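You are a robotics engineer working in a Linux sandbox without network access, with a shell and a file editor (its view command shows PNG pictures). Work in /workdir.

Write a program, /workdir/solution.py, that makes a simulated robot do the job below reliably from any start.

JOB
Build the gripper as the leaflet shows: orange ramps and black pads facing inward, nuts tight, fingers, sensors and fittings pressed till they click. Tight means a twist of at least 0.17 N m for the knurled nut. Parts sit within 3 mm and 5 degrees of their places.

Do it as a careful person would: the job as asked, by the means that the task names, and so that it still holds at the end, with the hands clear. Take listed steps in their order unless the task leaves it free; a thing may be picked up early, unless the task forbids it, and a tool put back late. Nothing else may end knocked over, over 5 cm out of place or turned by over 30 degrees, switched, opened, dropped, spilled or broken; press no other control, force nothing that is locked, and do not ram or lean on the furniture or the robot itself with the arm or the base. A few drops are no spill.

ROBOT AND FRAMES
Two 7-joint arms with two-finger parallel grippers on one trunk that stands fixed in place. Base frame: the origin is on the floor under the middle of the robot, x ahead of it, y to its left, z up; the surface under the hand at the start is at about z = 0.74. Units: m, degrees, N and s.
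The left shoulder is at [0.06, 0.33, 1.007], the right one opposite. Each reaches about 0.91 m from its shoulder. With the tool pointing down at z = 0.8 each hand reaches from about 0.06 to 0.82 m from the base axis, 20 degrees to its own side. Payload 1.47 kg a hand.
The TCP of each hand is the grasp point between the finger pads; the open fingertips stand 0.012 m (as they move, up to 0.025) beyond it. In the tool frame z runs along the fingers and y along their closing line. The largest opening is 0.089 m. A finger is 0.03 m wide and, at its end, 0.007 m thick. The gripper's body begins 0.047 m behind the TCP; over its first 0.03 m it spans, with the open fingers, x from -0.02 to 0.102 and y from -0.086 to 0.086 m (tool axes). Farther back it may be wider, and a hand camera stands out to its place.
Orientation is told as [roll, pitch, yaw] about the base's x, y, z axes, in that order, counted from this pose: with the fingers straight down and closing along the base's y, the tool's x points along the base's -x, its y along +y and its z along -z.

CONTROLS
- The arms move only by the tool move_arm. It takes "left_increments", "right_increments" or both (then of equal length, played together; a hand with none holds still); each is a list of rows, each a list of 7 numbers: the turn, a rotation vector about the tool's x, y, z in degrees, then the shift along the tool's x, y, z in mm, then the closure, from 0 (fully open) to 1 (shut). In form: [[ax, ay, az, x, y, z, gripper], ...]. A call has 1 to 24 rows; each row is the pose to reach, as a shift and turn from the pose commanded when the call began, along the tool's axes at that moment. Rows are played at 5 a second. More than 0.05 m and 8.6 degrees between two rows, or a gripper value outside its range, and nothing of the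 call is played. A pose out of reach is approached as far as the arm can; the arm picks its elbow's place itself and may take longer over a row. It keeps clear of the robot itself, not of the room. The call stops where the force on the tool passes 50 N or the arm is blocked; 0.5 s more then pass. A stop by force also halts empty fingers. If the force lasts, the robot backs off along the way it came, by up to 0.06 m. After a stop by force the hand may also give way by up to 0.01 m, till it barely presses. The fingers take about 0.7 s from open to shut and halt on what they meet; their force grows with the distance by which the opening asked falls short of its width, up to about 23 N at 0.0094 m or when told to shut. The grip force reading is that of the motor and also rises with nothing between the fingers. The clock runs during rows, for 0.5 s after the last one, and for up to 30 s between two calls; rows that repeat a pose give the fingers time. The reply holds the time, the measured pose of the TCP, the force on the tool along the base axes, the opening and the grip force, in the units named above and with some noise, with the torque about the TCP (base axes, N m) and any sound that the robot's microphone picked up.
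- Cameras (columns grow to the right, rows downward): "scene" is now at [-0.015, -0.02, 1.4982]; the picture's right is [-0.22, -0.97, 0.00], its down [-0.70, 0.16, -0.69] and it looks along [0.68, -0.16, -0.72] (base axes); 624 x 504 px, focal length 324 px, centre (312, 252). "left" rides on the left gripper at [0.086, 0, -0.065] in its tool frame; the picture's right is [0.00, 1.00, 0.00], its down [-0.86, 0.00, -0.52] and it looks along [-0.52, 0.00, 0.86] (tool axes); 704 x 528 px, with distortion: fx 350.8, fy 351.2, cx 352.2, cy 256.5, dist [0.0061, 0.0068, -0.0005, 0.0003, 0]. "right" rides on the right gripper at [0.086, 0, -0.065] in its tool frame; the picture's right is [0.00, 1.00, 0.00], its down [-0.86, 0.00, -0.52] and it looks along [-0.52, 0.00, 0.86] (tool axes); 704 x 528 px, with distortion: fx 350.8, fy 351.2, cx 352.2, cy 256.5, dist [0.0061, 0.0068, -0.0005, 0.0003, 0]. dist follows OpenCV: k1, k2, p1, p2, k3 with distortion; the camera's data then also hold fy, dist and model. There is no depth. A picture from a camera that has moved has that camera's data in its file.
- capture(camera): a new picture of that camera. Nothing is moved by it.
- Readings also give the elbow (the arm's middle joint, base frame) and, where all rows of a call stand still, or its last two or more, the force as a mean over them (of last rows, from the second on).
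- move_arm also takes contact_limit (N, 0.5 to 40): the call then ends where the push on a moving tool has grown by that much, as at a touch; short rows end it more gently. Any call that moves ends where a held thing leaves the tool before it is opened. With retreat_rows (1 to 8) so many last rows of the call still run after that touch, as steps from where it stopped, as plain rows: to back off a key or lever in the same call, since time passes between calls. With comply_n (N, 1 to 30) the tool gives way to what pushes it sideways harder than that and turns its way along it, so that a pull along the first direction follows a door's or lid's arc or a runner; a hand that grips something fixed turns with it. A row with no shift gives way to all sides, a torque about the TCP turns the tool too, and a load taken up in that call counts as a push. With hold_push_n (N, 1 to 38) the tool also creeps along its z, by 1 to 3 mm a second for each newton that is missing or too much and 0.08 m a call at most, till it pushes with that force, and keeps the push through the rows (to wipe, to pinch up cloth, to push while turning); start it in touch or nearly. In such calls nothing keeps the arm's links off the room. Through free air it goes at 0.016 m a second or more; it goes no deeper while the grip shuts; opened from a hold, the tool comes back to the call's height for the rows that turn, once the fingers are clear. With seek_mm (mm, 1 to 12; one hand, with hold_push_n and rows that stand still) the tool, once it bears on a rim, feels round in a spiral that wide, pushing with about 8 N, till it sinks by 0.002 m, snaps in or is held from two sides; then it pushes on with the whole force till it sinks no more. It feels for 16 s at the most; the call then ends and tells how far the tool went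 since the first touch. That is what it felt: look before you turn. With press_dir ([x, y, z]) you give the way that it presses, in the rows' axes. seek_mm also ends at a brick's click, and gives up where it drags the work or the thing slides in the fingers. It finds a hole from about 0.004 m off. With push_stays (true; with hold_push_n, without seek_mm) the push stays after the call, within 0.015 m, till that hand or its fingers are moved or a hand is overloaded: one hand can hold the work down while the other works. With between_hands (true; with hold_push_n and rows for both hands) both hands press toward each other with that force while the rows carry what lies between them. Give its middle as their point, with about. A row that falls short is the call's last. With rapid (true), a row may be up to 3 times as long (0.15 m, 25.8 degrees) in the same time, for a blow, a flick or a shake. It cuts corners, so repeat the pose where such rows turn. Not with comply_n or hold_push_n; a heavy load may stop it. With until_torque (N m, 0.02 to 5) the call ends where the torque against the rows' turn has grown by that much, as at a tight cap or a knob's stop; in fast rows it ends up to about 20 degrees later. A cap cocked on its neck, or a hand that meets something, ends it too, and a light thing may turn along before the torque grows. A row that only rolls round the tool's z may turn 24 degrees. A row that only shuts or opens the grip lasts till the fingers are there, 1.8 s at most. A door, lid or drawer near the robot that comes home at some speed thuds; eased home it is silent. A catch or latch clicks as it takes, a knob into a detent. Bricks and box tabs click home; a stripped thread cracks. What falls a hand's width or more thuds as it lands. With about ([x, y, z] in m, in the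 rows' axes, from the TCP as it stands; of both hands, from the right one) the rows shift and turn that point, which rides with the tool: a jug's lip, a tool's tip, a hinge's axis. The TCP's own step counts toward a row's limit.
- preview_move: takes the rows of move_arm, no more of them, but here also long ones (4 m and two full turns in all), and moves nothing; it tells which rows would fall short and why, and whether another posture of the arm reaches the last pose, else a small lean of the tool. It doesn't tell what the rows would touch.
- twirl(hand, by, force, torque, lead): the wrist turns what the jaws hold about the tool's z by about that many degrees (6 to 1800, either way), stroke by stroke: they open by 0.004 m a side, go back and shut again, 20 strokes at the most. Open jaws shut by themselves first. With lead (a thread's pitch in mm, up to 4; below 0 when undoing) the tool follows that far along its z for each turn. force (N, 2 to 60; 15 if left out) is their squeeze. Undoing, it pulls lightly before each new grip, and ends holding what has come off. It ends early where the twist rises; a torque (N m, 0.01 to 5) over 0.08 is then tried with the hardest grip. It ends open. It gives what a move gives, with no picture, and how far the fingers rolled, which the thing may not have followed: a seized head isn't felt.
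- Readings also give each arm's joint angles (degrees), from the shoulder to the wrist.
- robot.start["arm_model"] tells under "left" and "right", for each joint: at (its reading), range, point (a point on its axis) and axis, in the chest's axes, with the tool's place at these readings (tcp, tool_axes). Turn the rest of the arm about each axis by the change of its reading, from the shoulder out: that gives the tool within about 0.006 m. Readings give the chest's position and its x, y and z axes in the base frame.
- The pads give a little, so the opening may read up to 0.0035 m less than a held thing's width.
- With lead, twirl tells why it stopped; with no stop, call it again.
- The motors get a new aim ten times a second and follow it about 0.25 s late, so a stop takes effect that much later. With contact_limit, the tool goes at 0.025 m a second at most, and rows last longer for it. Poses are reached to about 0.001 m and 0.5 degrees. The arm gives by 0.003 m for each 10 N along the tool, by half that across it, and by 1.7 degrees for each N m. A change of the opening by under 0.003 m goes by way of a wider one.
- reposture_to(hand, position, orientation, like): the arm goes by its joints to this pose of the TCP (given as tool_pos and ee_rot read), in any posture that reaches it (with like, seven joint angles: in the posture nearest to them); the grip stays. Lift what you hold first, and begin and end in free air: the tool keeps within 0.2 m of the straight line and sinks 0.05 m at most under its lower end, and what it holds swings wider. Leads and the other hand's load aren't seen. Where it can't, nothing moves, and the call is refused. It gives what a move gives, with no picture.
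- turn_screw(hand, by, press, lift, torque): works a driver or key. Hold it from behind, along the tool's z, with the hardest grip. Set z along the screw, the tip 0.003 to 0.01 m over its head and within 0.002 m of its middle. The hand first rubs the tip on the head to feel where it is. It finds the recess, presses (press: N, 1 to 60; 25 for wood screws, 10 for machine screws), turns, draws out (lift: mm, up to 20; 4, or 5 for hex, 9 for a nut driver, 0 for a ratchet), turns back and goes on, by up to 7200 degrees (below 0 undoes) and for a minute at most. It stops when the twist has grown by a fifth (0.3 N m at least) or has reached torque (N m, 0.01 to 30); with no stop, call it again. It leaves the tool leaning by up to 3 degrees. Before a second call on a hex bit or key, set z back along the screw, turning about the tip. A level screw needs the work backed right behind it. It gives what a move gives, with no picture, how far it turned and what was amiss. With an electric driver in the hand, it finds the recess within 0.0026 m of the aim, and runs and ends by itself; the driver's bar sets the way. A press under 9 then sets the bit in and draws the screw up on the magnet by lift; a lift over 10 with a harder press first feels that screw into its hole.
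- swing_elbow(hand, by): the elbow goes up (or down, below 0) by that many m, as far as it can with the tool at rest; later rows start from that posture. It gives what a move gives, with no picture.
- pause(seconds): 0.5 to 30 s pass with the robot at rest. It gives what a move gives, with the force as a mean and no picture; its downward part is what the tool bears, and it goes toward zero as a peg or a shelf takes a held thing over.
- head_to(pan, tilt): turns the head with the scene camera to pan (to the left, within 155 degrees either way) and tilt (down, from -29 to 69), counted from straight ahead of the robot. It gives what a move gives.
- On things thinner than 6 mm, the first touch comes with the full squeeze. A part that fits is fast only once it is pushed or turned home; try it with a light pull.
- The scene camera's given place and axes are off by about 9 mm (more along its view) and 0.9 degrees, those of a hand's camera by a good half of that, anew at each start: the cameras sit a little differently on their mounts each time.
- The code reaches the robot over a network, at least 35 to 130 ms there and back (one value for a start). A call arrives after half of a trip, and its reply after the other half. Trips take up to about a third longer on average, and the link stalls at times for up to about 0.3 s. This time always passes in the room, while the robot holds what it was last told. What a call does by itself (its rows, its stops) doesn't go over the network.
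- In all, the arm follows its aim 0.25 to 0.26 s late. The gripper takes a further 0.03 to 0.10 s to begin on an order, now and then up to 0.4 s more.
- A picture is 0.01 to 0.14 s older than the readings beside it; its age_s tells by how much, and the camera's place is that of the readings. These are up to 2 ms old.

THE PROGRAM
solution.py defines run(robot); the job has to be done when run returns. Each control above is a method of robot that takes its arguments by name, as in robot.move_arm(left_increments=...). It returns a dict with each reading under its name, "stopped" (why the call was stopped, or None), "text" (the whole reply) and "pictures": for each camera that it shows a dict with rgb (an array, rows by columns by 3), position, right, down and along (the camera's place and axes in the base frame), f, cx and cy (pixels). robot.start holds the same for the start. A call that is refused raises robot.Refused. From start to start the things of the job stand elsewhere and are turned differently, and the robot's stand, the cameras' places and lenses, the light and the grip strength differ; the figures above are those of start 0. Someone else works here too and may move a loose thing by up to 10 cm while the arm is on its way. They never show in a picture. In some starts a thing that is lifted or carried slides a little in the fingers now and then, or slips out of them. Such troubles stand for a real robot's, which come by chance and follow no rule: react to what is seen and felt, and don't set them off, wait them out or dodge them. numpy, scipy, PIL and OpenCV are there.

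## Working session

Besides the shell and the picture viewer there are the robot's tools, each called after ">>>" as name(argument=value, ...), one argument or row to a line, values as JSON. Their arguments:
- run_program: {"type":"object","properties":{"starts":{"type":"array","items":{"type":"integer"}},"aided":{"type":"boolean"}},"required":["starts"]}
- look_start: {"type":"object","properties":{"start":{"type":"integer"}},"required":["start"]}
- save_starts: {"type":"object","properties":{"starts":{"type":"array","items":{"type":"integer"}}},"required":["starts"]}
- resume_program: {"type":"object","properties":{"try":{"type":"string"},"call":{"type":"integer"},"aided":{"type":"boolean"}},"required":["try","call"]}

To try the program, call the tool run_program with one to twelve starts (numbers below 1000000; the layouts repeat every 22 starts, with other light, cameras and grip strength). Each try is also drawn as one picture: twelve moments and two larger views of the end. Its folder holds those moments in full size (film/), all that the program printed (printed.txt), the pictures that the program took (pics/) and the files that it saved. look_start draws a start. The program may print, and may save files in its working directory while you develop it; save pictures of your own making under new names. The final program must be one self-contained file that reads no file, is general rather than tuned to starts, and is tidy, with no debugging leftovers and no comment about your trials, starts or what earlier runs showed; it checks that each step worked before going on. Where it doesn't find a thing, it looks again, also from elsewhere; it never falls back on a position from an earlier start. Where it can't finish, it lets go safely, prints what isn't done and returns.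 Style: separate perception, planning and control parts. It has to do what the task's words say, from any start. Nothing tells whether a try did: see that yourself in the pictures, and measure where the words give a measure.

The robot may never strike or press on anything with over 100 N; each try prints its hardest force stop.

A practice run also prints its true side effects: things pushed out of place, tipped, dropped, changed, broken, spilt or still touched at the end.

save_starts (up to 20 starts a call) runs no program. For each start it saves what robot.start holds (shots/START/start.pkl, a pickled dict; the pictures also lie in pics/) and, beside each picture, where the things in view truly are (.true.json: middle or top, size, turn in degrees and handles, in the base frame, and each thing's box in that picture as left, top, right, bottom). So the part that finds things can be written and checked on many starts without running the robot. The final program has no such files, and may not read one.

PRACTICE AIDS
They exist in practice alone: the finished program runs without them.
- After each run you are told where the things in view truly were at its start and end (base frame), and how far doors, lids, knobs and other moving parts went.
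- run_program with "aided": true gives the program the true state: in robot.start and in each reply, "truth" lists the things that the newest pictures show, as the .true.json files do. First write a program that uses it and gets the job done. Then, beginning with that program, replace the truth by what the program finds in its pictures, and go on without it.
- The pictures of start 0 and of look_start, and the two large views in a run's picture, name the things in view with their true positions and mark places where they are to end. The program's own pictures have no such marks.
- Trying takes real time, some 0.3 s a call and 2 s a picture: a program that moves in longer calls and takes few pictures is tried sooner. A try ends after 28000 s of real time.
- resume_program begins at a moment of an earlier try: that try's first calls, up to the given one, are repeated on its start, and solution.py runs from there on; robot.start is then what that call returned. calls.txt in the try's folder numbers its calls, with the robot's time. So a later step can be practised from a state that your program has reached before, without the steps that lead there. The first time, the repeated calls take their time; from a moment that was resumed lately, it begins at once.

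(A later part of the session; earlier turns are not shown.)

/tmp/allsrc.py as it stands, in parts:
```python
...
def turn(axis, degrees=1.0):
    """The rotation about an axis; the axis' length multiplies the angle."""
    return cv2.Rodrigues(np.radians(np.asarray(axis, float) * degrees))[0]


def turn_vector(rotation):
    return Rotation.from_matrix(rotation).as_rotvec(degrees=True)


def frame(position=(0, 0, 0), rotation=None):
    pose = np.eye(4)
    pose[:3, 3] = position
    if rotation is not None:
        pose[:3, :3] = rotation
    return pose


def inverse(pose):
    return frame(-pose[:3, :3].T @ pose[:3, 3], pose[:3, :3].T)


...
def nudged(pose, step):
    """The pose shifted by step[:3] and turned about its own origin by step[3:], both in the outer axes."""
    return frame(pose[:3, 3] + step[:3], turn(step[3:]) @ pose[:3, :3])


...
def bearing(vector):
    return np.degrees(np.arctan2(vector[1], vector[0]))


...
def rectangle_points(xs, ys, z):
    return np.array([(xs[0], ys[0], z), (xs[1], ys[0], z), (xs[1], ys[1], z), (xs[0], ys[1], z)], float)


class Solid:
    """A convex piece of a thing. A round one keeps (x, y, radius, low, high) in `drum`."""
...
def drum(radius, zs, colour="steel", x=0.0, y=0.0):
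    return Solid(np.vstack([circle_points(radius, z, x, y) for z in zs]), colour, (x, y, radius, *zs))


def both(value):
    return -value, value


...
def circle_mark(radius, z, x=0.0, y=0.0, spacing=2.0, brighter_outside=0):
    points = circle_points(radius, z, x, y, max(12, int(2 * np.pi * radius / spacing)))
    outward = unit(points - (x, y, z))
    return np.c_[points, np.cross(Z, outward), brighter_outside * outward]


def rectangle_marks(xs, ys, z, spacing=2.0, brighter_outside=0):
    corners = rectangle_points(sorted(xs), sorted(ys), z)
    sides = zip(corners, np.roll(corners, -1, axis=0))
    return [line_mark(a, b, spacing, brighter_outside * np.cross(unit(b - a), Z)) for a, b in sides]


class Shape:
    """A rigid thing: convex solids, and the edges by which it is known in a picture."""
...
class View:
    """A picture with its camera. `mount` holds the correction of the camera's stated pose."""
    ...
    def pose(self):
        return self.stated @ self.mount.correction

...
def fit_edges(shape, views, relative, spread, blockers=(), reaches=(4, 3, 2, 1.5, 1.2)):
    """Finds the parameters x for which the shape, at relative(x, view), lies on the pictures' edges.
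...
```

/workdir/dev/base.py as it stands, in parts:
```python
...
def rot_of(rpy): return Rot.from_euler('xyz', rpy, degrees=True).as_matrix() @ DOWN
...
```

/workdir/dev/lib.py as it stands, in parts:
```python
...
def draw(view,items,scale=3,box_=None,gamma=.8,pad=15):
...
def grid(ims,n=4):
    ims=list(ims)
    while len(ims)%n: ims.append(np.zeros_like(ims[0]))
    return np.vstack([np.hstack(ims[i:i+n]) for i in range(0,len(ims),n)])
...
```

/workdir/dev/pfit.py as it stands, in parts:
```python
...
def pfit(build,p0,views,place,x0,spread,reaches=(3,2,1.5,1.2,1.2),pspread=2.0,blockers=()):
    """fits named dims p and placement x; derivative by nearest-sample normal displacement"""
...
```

View /workdir/v/a.png

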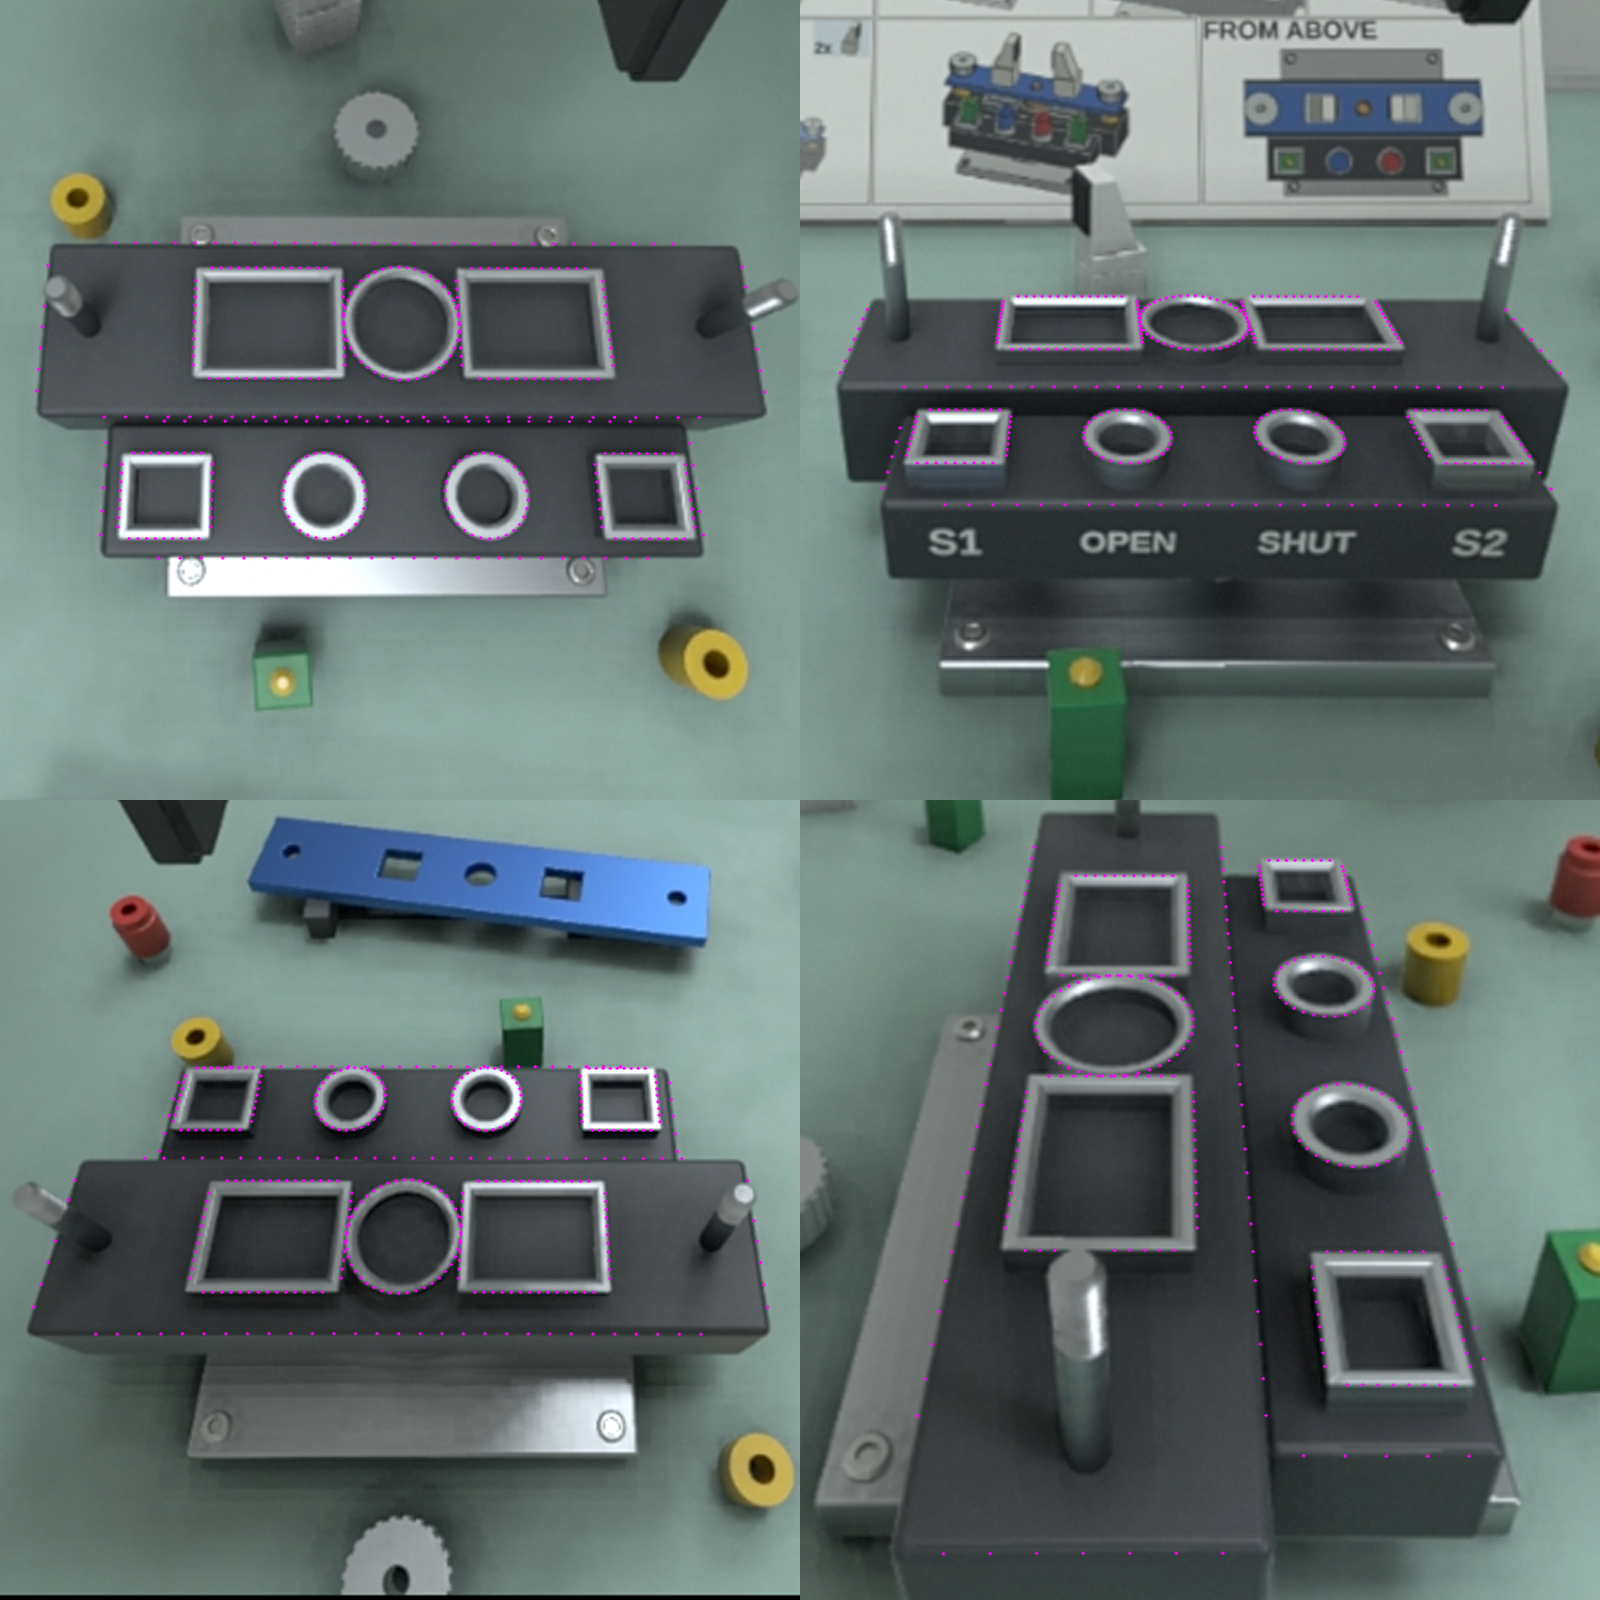

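```bash
cd /workdir; time python3 dev/fit2.py
```

```text
dx=21.64(0.02) dy=87.46(0.06) dz=51.69(0.06) lx=-53.66(0.04) ly=71.57(0.05) lz=43.61(0.07) ring=13.82(0.02) rz=57.35(0.07) jy=32.05(0.03) jl=17.76(0.02) jw=13.46(0.02) jz=57.27(0.05) sx=-39.99(0.03) sy=55.94(0.04) sl=10.40(0.02) sw=9.44(0.02) sz=51.28(0.06) fx=-39.96(0.03) fy=18.99(0.02) fr=9.57(0.02) fz=51.48(0.05) ty=76.02(0.05) tz=85.71(0.09) tr=2.83(0.02) p0=-64.34(0.05) p1=44.45(0.04) py=59.60(0.07) pz=10.92(0.09) db=23.74(0.19) lb=23.56(0.11) | x [ 0.06  0.15  0.9   0.05 -0.01 -0.03  0.23  0.14  0.   -0.    0.    0.05] med 0.23
[-0.15 -1.57 -8.39] [ 629.26 -140.88  739.78]
[-0.02  0.02 -0.01][ 0.04 -0.06 -0.25][ 0.33 -0.   -0.39][ 0.06  0.04 -0.18][-0.12 -0.04  0.05][0.03 0.27 0.2 ][-0.04  0.26  0.29][-0.05 -0.09  0.14][0.03 0.07 0.11][-0.16  0.2   0.52][ 0.06  0.01 -0.12][ 0.1  -0.01  0.22][ 0.12 -0.11  0.07][ 0.14  0.08 -0.12][-0.11  0.05 -0.14][-0.01 -0.09  0.3 ][ 0.05 -0.03  0.15][ 0.32 -0.08 -0.35][-0.03 -0.01  0.11][ 0.23  0.15 -0.38][ 0.12  0.09 -0.22][-0.06 -0.06  0.12][0.06 0.02 0.2 ][-0.12  0.05  0.17][ 0.1  -0.07  0.03][-0.12  0.03 -0.04][0.11 0.02 0.19][-0.02 -0.08 -0.15][ 0.02  0.22 -0.01]
 [ 86.32  -0.   -64.62  -0.56  -0.51   0.39] [0.14 0.14 0.15]

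 [ 0.    0.01  0.01 -0.04  0.05  0.05] [0.03 0.03 0.04]
real	1m22.984s
user	1m16.447s
sys	0m7.254s
```

```bash
cd /workdir; cat > dev/fit3.py <<'E'
exec(open('/workdir/dev/pfit.py').read())
class M: pass
M.correction,P=pickle.load(open('dev/cal7b.pkl','rb'))
log=pickle.load(open('runs/007_start7/log.pkl','rb'))
def views(*tags):
    vs=[View(e['pic'],M) for e in log if e['tag'] in tags]
    for v in vs: v.own=[]
    return vs
ims=[]
def go(name,build,p0,tags,xy,yaw,z=739.8,reaches=(8,6,4,3,2,1.5,1.2),show=(1,3,4,7)):
    vs=views(*tags);T=frame((xy[0]-.7,xy[1]-.9,z),turn(Z,yaw))
    S=build(**p0)
    x,_,s=fit_edges(S,vs,lambda x,v:inverse(v.pose)@nudged(T,[x[0],x[1],0,0,0,x[2]]),[3,3,5],reaches=(8,6,4,3));T=nudged(T,[x[0],x[1],0,0,0,x[2]])
    print(name,end=': ')
    p,x=pfit(build,p0,vs,lambda x,v:inverse(v.pose)@nudged(T,[x[0],x[1],0,0,0,x[2]]),np.zeros(3),[2,2,3],reaches=reaches)
    T=nudged(T,[x[0],x[1],0,0,0,x[2]]);print('   ',T[:3,3],bearing(T[:3,0]))
    ims.extend(draw(vs[k],[(build(**p),T)],300) for k in show)
def jaw(l,w,h,pw,ph,tw,th,rx,rw,r0,r1):
    ramp = Solid([(x, y, z) for x, z in ((l, r0), (l, r1), (rx, r1)) for y in both(rw)], "orange")
    tip = Solid(np.vstack([rectangle_points(both(pw), both(pw), ph), rectangle_points(both(tw), both(tw), th)]))
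    return Shape([box(both(l), both(w), (0, h)), box(both(pw), both(pw), (h, ph)), tip, ramp])
go('jaw',jaw,dict(l=14,w=10,h=14,pw=6,ph=35,tw=4,th=37,rx=20,rw=6,r0=5,r1=14),['jaw'],(526-3*np.cos(np.radians(57)),-357-3*np.sin(np.radians(57))),57)
def finger(bx,by,bh,x0,x1,x2,w,h,px,pw,p0,p1):
    blade = Solid([(x, y, z) for x, z in ((x0, bh), (x1, bh), (x1, h), (x2, h)) for y in both(w)], "white")
    return Shape([box(both(bx), both(by), (0, bh), "white"), blade, box((x1, px), both(pw), (p0, p1), "black")])
go('finger',finger,dict(bx=11,by=11,bh=20,x0=-10,x1=11,x2=1,w=9,h=52,px=13,pw=8,p0=34,p1=51),['finger'],(742+1,-332),-166,show=(0,3,4,5))
go('red',lambda r0,h0,r1,h1,r2,h2,rh:Shape([drum(r0,(0,h0)),drum(r1,(h0,h1)),drum(r2,(h1,h2))],[circle_mark(rh,h2)]),dict(r0=6,h0=6,r1=8,h1=21,r2=6.5,h2=26,rh=3),['red'],(501,-255),0)
go('bush',lambda r,h,rh:Shape([drum(r,(0,h))],[circle_mark(rh,h)]),dict(r=8,h=16,rh=3.5),['red'],(550,-224),0)
go('nut',lambda r,h0,h,rh:Shape([drum(r,(h0,h))],[circle_mark(rh,h)]),dict(r=12.3,h0=4,h=16,rh=3),['nut'],(462,24),0)
go('piston',lambda r,h,r1,h1,r2,h2:Shape([drum(r,(0,h)),drum(r1,(h,h1)),drum(r2,(h1,h2))]),dict(r=11,h=13,r1=5,h1=21.5,r2=4,h2=23.5),['nut'],(476,85),0)
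go('sensor',lambda l,w,h,r,h2:Shape([box(both(l),both(w),(0,h)),drum(r,(h,h2))]),dict(l=7,w=6,h=26,r=2.8,h2=26.7),['finger'],(689,-302),63)
def bar(w,l,t,rc,rs,sy,jw,jl,jy,z0):
    marks = [circle_mark(rc, t)]
    for side in (-1, 1):
        marks += [circle_mark(rs, t, y=side * sy)] + rectangle_marks(both(jw), (side * jy - jl, side * jy + jl), t)
    return Shape([box(both(w), both(l), (z0, t), "blue")], marks, spacing=4)
go('bar',bar,dict(w=18,l=88,t=6,rc=6,rs=3.8,sy=76,jw=7.5,jl=7.5,jy=32,z0=0),['bar'],(478,-128),-9,z=753.8)
cv2.imwrite('v/a.png',np.vstack([np.hstack(ims[i:i+4]) for i in range(0,28,4)]))
E
time python3 dev/fit3.py
```

```text
jaw: l=12.77(0.05) w=9.89(0.05) h=16.46(0.08) pw=6.92(0.05) ph=35.94(0.09) tw=2.93(0.10) th=37.73(0.14) rx=20.77(0.08) rw=9.85(0.07) r0=7.10(0.19) r1=16.40(0.08) | x [-0.27 -0.68  0.21] med 0.62
    [ 523.41 -361.21  739.8 ] 56.84062528866213
finger: bx=10.80(0.06) by=10.99(0.05) bh=21.89(0.10) x0=-11.46(0.13) x1=11.01(0.09) x2=-1.92(0.10) w=9.45(0.08) h=51.99(0.16) px=11.03(0.11) pw=7.84(0.14) p0=25.33(0.13) p1=51.21(1.03) | x [-0.27 -0.07  0.98] med 0.55
    [ 739.84 -332.45  739.8 ] -166.65062711249243
red: r0=6.08(0.11) h0=7.92(0.10) r1=7.87(0.03) h1=21.72(0.08) r2=6.69(0.04) h2=26.34(0.05) rh=2.84(0.05) | x [ 0.02  0.04 -0.  ] med 0.31
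    [ 500.69 -255.84  739.8 ] 0.021088980543393077
bush: r=7.89(0.03) h=16.50(0.05) rh=3.33(0.05) | x [-0.07 -0.02  0.  ] med 0.32
    [ 548.87 -224.24  739.8 ] 0.045938984666049405
nut: r=12.54(0.03) h0=5.38(0.08) h=16.36(0.04) rh=3.26(0.05) | x [0.02 0.03 0.  ] med 0.31
    [461.14  23.28 739.8 ] -0.03708449439658754
piston: r=10.70(0.03) h=14.19(0.08) r1=4.98(0.04) h1=22.94(0.11) r2=3.98(0.04) h2=23.71(0.08) | x [-0.03 -0.17 -0.  ] med 0.47
    [475.14  84.63 739.8 ] 0.07173885751976877
sensor: l=6.91(0.03) w=5.86(0.03) h=28.50(0.08) r=2.88(0.04) h2=29.35(0.13) | x [-0.   -0.03 -0.15] med 0.36
    [ 688.38 -302.21  739.8 ] 62.20941185369778
bar: w=17.80(0.02) l=87.81(0.04) t=6.19(0.03) rc=6.21(0.05) rs=3.65(0.04) sy=76.02(0.06) jw=7.67(0.04) jl=7.74(0.04) jy=32.01(0.04) z0=0.52(0.06) | x [ 0.01 -0.    0.  ] med 0.29
    [ 477.58 -128.87  753.8 ] -9.011801523235258
real	0m6.879s
user	0m6.849s
sys	0m0.159s
```

View /workdir/v/a.png

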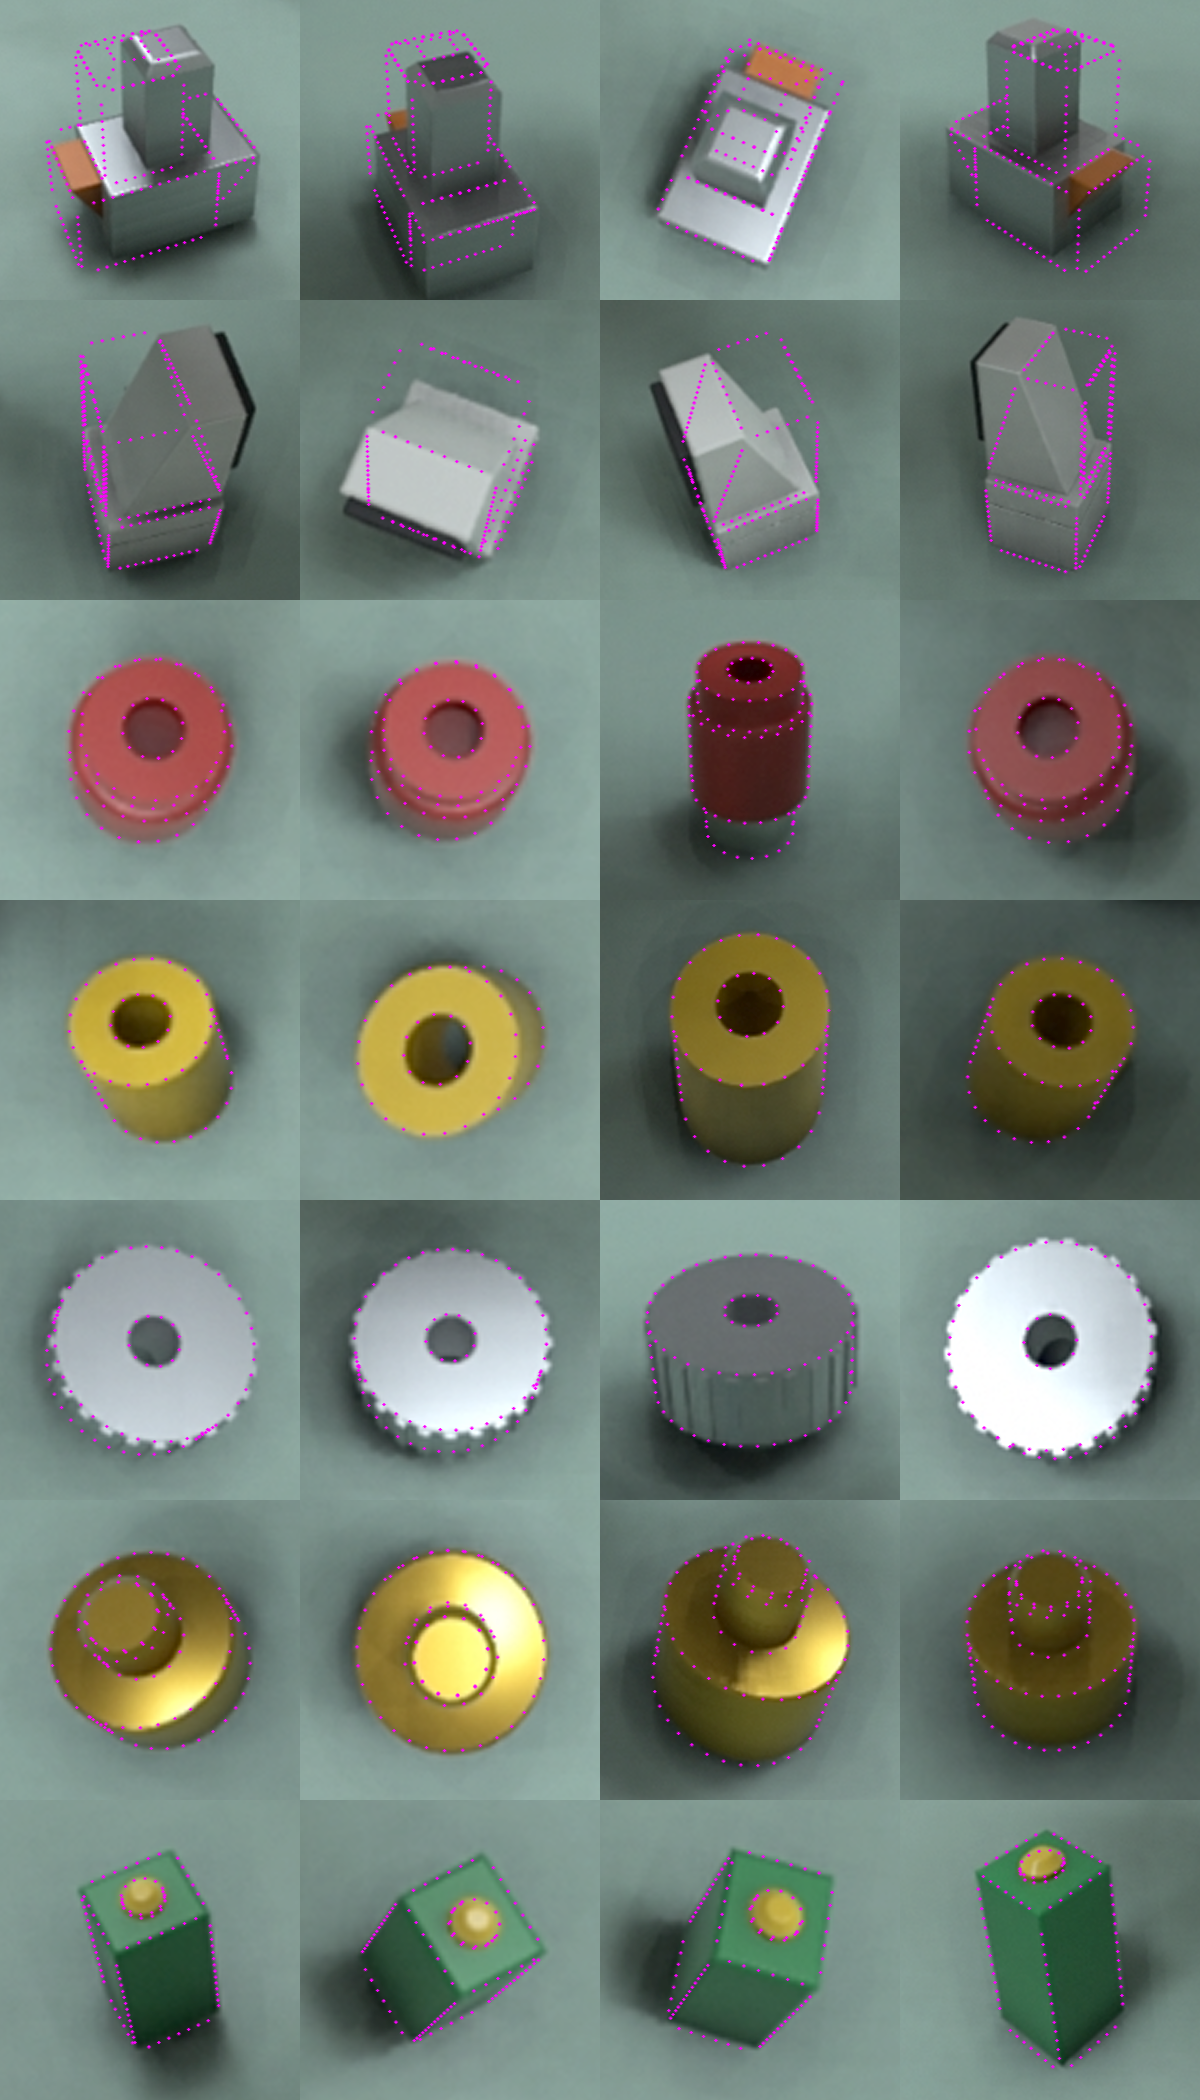

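```bash
cd /workdir; sed -i 's/z=739.8,/z=740.2,/; s/(526-3\*np.cos(np.radians(57)),-357-3\*np.sin(np.radians(57))),57)/(526+3*np.cos(np.radians(57)),-357+3*np.sin(np.radians(57))),237)/; s/(742+1,-332),-166/(742-1,-332),14/; s/l=14,w=10,h=14,pw=6,ph=35,tw=4,th=37,rx=20,rw=6,r0=5,r1=14/l=14,w=10,h=16,pw=6,ph=35,tw=4,th=37,rx=20,rw=6,r0=7,r1=16/; s/bh=20,x0=-10,x1=11,x2=1,w=9/bh=21,x0=-10,x1=11,x2=2,w=9/' dev/fit3.py; cat >> dev/fit3.py <<'E'
cv2.imwrite('v/a.png',np.vstack([np.hstack(ims[i:i+4]) for i in range(0,8,4)]))
E
python3 dev/fit3.py
```

```text
jaw: l=13.94(0.03) w=9.83(0.04) h=16.00(0.05) pw=6.01(0.02) ph=34.89(0.06) tw=4.36(0.07) th=36.97(0.08) rx=19.52(0.07) rw=6.02(0.07) r0=8.72(0.50) r1=15.87(0.09) | x [-0.02 -0.06  0.  ] med 0.39
    [ 527.07 -355.45  740.2 ] -123.05097834765915
finger: bx=10.88(0.05) by=11.01(0.05) bh=21.54(0.09) x0=-10.94(0.09) x1=11.24(0.05) x2=2.37(0.14) w=9.07(0.04) h=51.54(0.10) px=11.20(0.07) pw=9.16(0.09) p0=35.23(1.92) p1=52.13(0.12) | x [-0.3  -0.08 -0.18] med 0.41
    [ 739.77 -332.53  740.2 ] 13.63716178917157
red: r0=5.96(0.11) h0=7.52(0.10) r1=7.87(0.03) h1=21.33(0.08) r2=6.69(0.04) h2=25.94(0.05) rh=2.84(0.05) | x [ 0.03  0.02 -0.  ] med 0.31
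    [ 500.7  -255.85  740.2 ] 0.025216509348873886
bush: r=7.92(0.02) h=16.10(0.05) rh=3.33(0.05) | x [0.01 0.   0.  ] med 0.27
    [ 548.87 -224.24  740.2 ] 0.04155807260594175
nut: r=12.54(0.03) h0=4.98(0.08) h=15.96(0.04) rh=3.26(0.05) | x [ 0.01 -0.01  0.  ] med 0.31
    [461.14  23.28 740.2 ] -0.06033933126597874
piston: r=10.69(0.03) h=13.83(0.07) r1=4.95(0.04) h1=22.60(0.11) r2=3.98(0.04) h2=23.32(0.08) | x [-0.05 -0.11  0.  ] med 0.45
    [475.14  84.63 740.2 ] 0.0940918503225003
sensor: l=6.90(0.03) w=5.88(0.03) h=28.08(0.08) r=2.88(0.04) h2=28.94(0.13) | x [ 0.01 -0.03 -0.22] med 0.36
    [ 688.39 -302.22  740.2 ] 62.17165407946022
bar: w=17.80(0.02) l=87.81(0.04) t=6.19(0.03) rc=6.21(0.05) rs=3.65(0.04) sy=76.02(0.06) jw=7.67(0.04) jl=7.74(0.04) jy=32.01(0.04) z0=0.52(0.06) | x [ 0.01 -0.    0.  ] med 0.29
    [ 477.58 -128.87  753.8 ] -9.011801523235258
```

View /workdir/v/a.png

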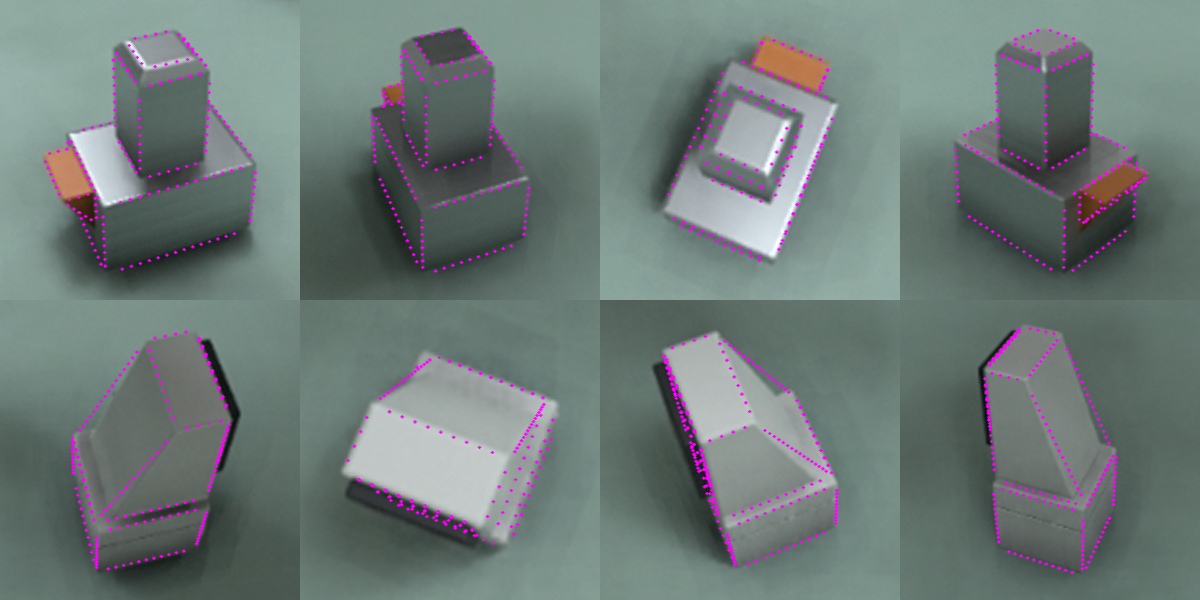

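```bash
cd /workdir; cat > dev/fit4.py <<'E'
exec(open('/workdir/dev/pfit.py').read())
from base import rot_of
class M: pass
M.correction,P=pickle.load(open('dev/cal7b.pkl','rb'))
log=pickle.load(open('runs/005_start7/log.pkl','rb'))
seat=frame((86.32,0,-64.62),Rotation.from_euler('xyz',[-31.15,0,90],degrees=True).as_matrix())
ims=[]
for e in log:
    if e['tag']!='self': continue
    v=View(e['pic'],M);v.own=[];w=e['r']['right_grip_width']*1000
    tip=12+np.sqrt(55**2-(w/2-9)**2)-42.04
    S=Shape([box(both(15),sorted((s*w/2,s*(w/2+7))),(tip-38,tip)) for s in(-1,1)]+[box(both(9),sorted((s*(w/2+7),s*(w/2+12))),(tip-40,tip-8)) for s in(-1,1)])
    T=v.pose@inverse(seat@M.correction)
    ims.append(draw(v,[(S,T)],1.4,(100,240,620,528),gamma=.45))
cv2.imwrite('v/a.png',grid(ims,2))
for s in range(0,24,2):
    d=pickle.load(open(f'shots/{s}/start.pkl','rb'))
    for a in('left','right'):
        p=d['pictures'][a];v=View(p,M);T=frame(np.array(d[a+'_tool_pos'])*1000,rot_of(d[a+'_ee_rot']));r=inverse(T)@v.stated
        print(r[:3,3],turn_vector(r[:3,:3]@seat[:3,:3].T),p['f'],p['cx'],end=' | ')
    print(d['pictures']['scene']['f'])
E
python3 dev/fit4.py
```

```text
[ 86.8   0.2 -64.4] [-0.07 -0.   -0.08] 350.8 352.2 | [ 86.9   0.3 -65. ] [-0.05 -0.01 -0.1 ] 350.8 352.2 | 323.6
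[ 85.8   0.3 -64.5] [-0.04  0.07  0.05] 350.8 352.2 | [ 85.4    0.25 -65.  ] [-0.    0.03 -0.05] 350.8 352.2 | 243.3
[ 86.7  -0.2 -64.7] [-0.03  0.04  0.03] 350.8 352.2 | [ 86.8  -0.2 -64.9] [-0.02  0.04  0.01] 350.8 352.2 | 255.7
[ 86.49  -0.6  -64.55] [0.11 0.   0.01] 350.8 352.2 | [ 84.   -0.9 -61. ] [ 0.13 -0.05  0.03] 350.8 352.2 | 307.6
[ 86.1  -0.6 -64.6] [0.02 0.03 0.02] 350.8 352.2 | [ 86.1  -0.9 -64.9] [0.02 0.03 0.  ] 350.8 352.2 | 239.7
[ 86.8   0.1 -64.8] [-0.07 -0.02  0.12] 350.8 352.2 | [ 86.9    0.45 -64.8 ] [-0.06 -0.04  0.04] 350.8 352.2 | 239.2
[ 86.09  -0.7  -64.35] [ 0.   -0.06 -0.08] 350.8 352.2 | [ 86.7  -0.9 -64.4] [ 0.03 -0.08 -0.03] 350.8 352.2 | 257.6
[ 86.5  -0.4 -64.6] [-0.07  0.01 -0.02] 350.8 352.2 | [ 86.6  -0.7 -64.8] [-0.06  0.   -0.01] 350.8 352.2 | 243.7
[ 86.8   0.3 -64.8] [-0.08  0.11 -0.02] 350.8 352.2 | [ 86.9    0.15 -64.6 ] [-0.1   0.09 -0.11] 350.8 352.2 | 239.2
[ 85.9   0.  -64.6] [-0.    0.08  0.04] 350.8 352.2 | [ 85.8   0.  -65.2] [-0.01  0.11  0.03] 350.8 352.2 | 271.4
[ 86.6  -0.5 -64.4] [-0.02  0.01  0.03] 350.8 352.2 | [ 86.89  -0.3  -64.75] [-0.03  0.04  0.06] 350.8 352.2 | 237.9
[ 86.   -0.2 -64.4] [0.03 0.07 0.05] 350.8 352.2 | [ 85.9   -0.35 -65.1 ] [ 0.04  0.03 -0.04] 350.8 352.2 | 303.1
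```

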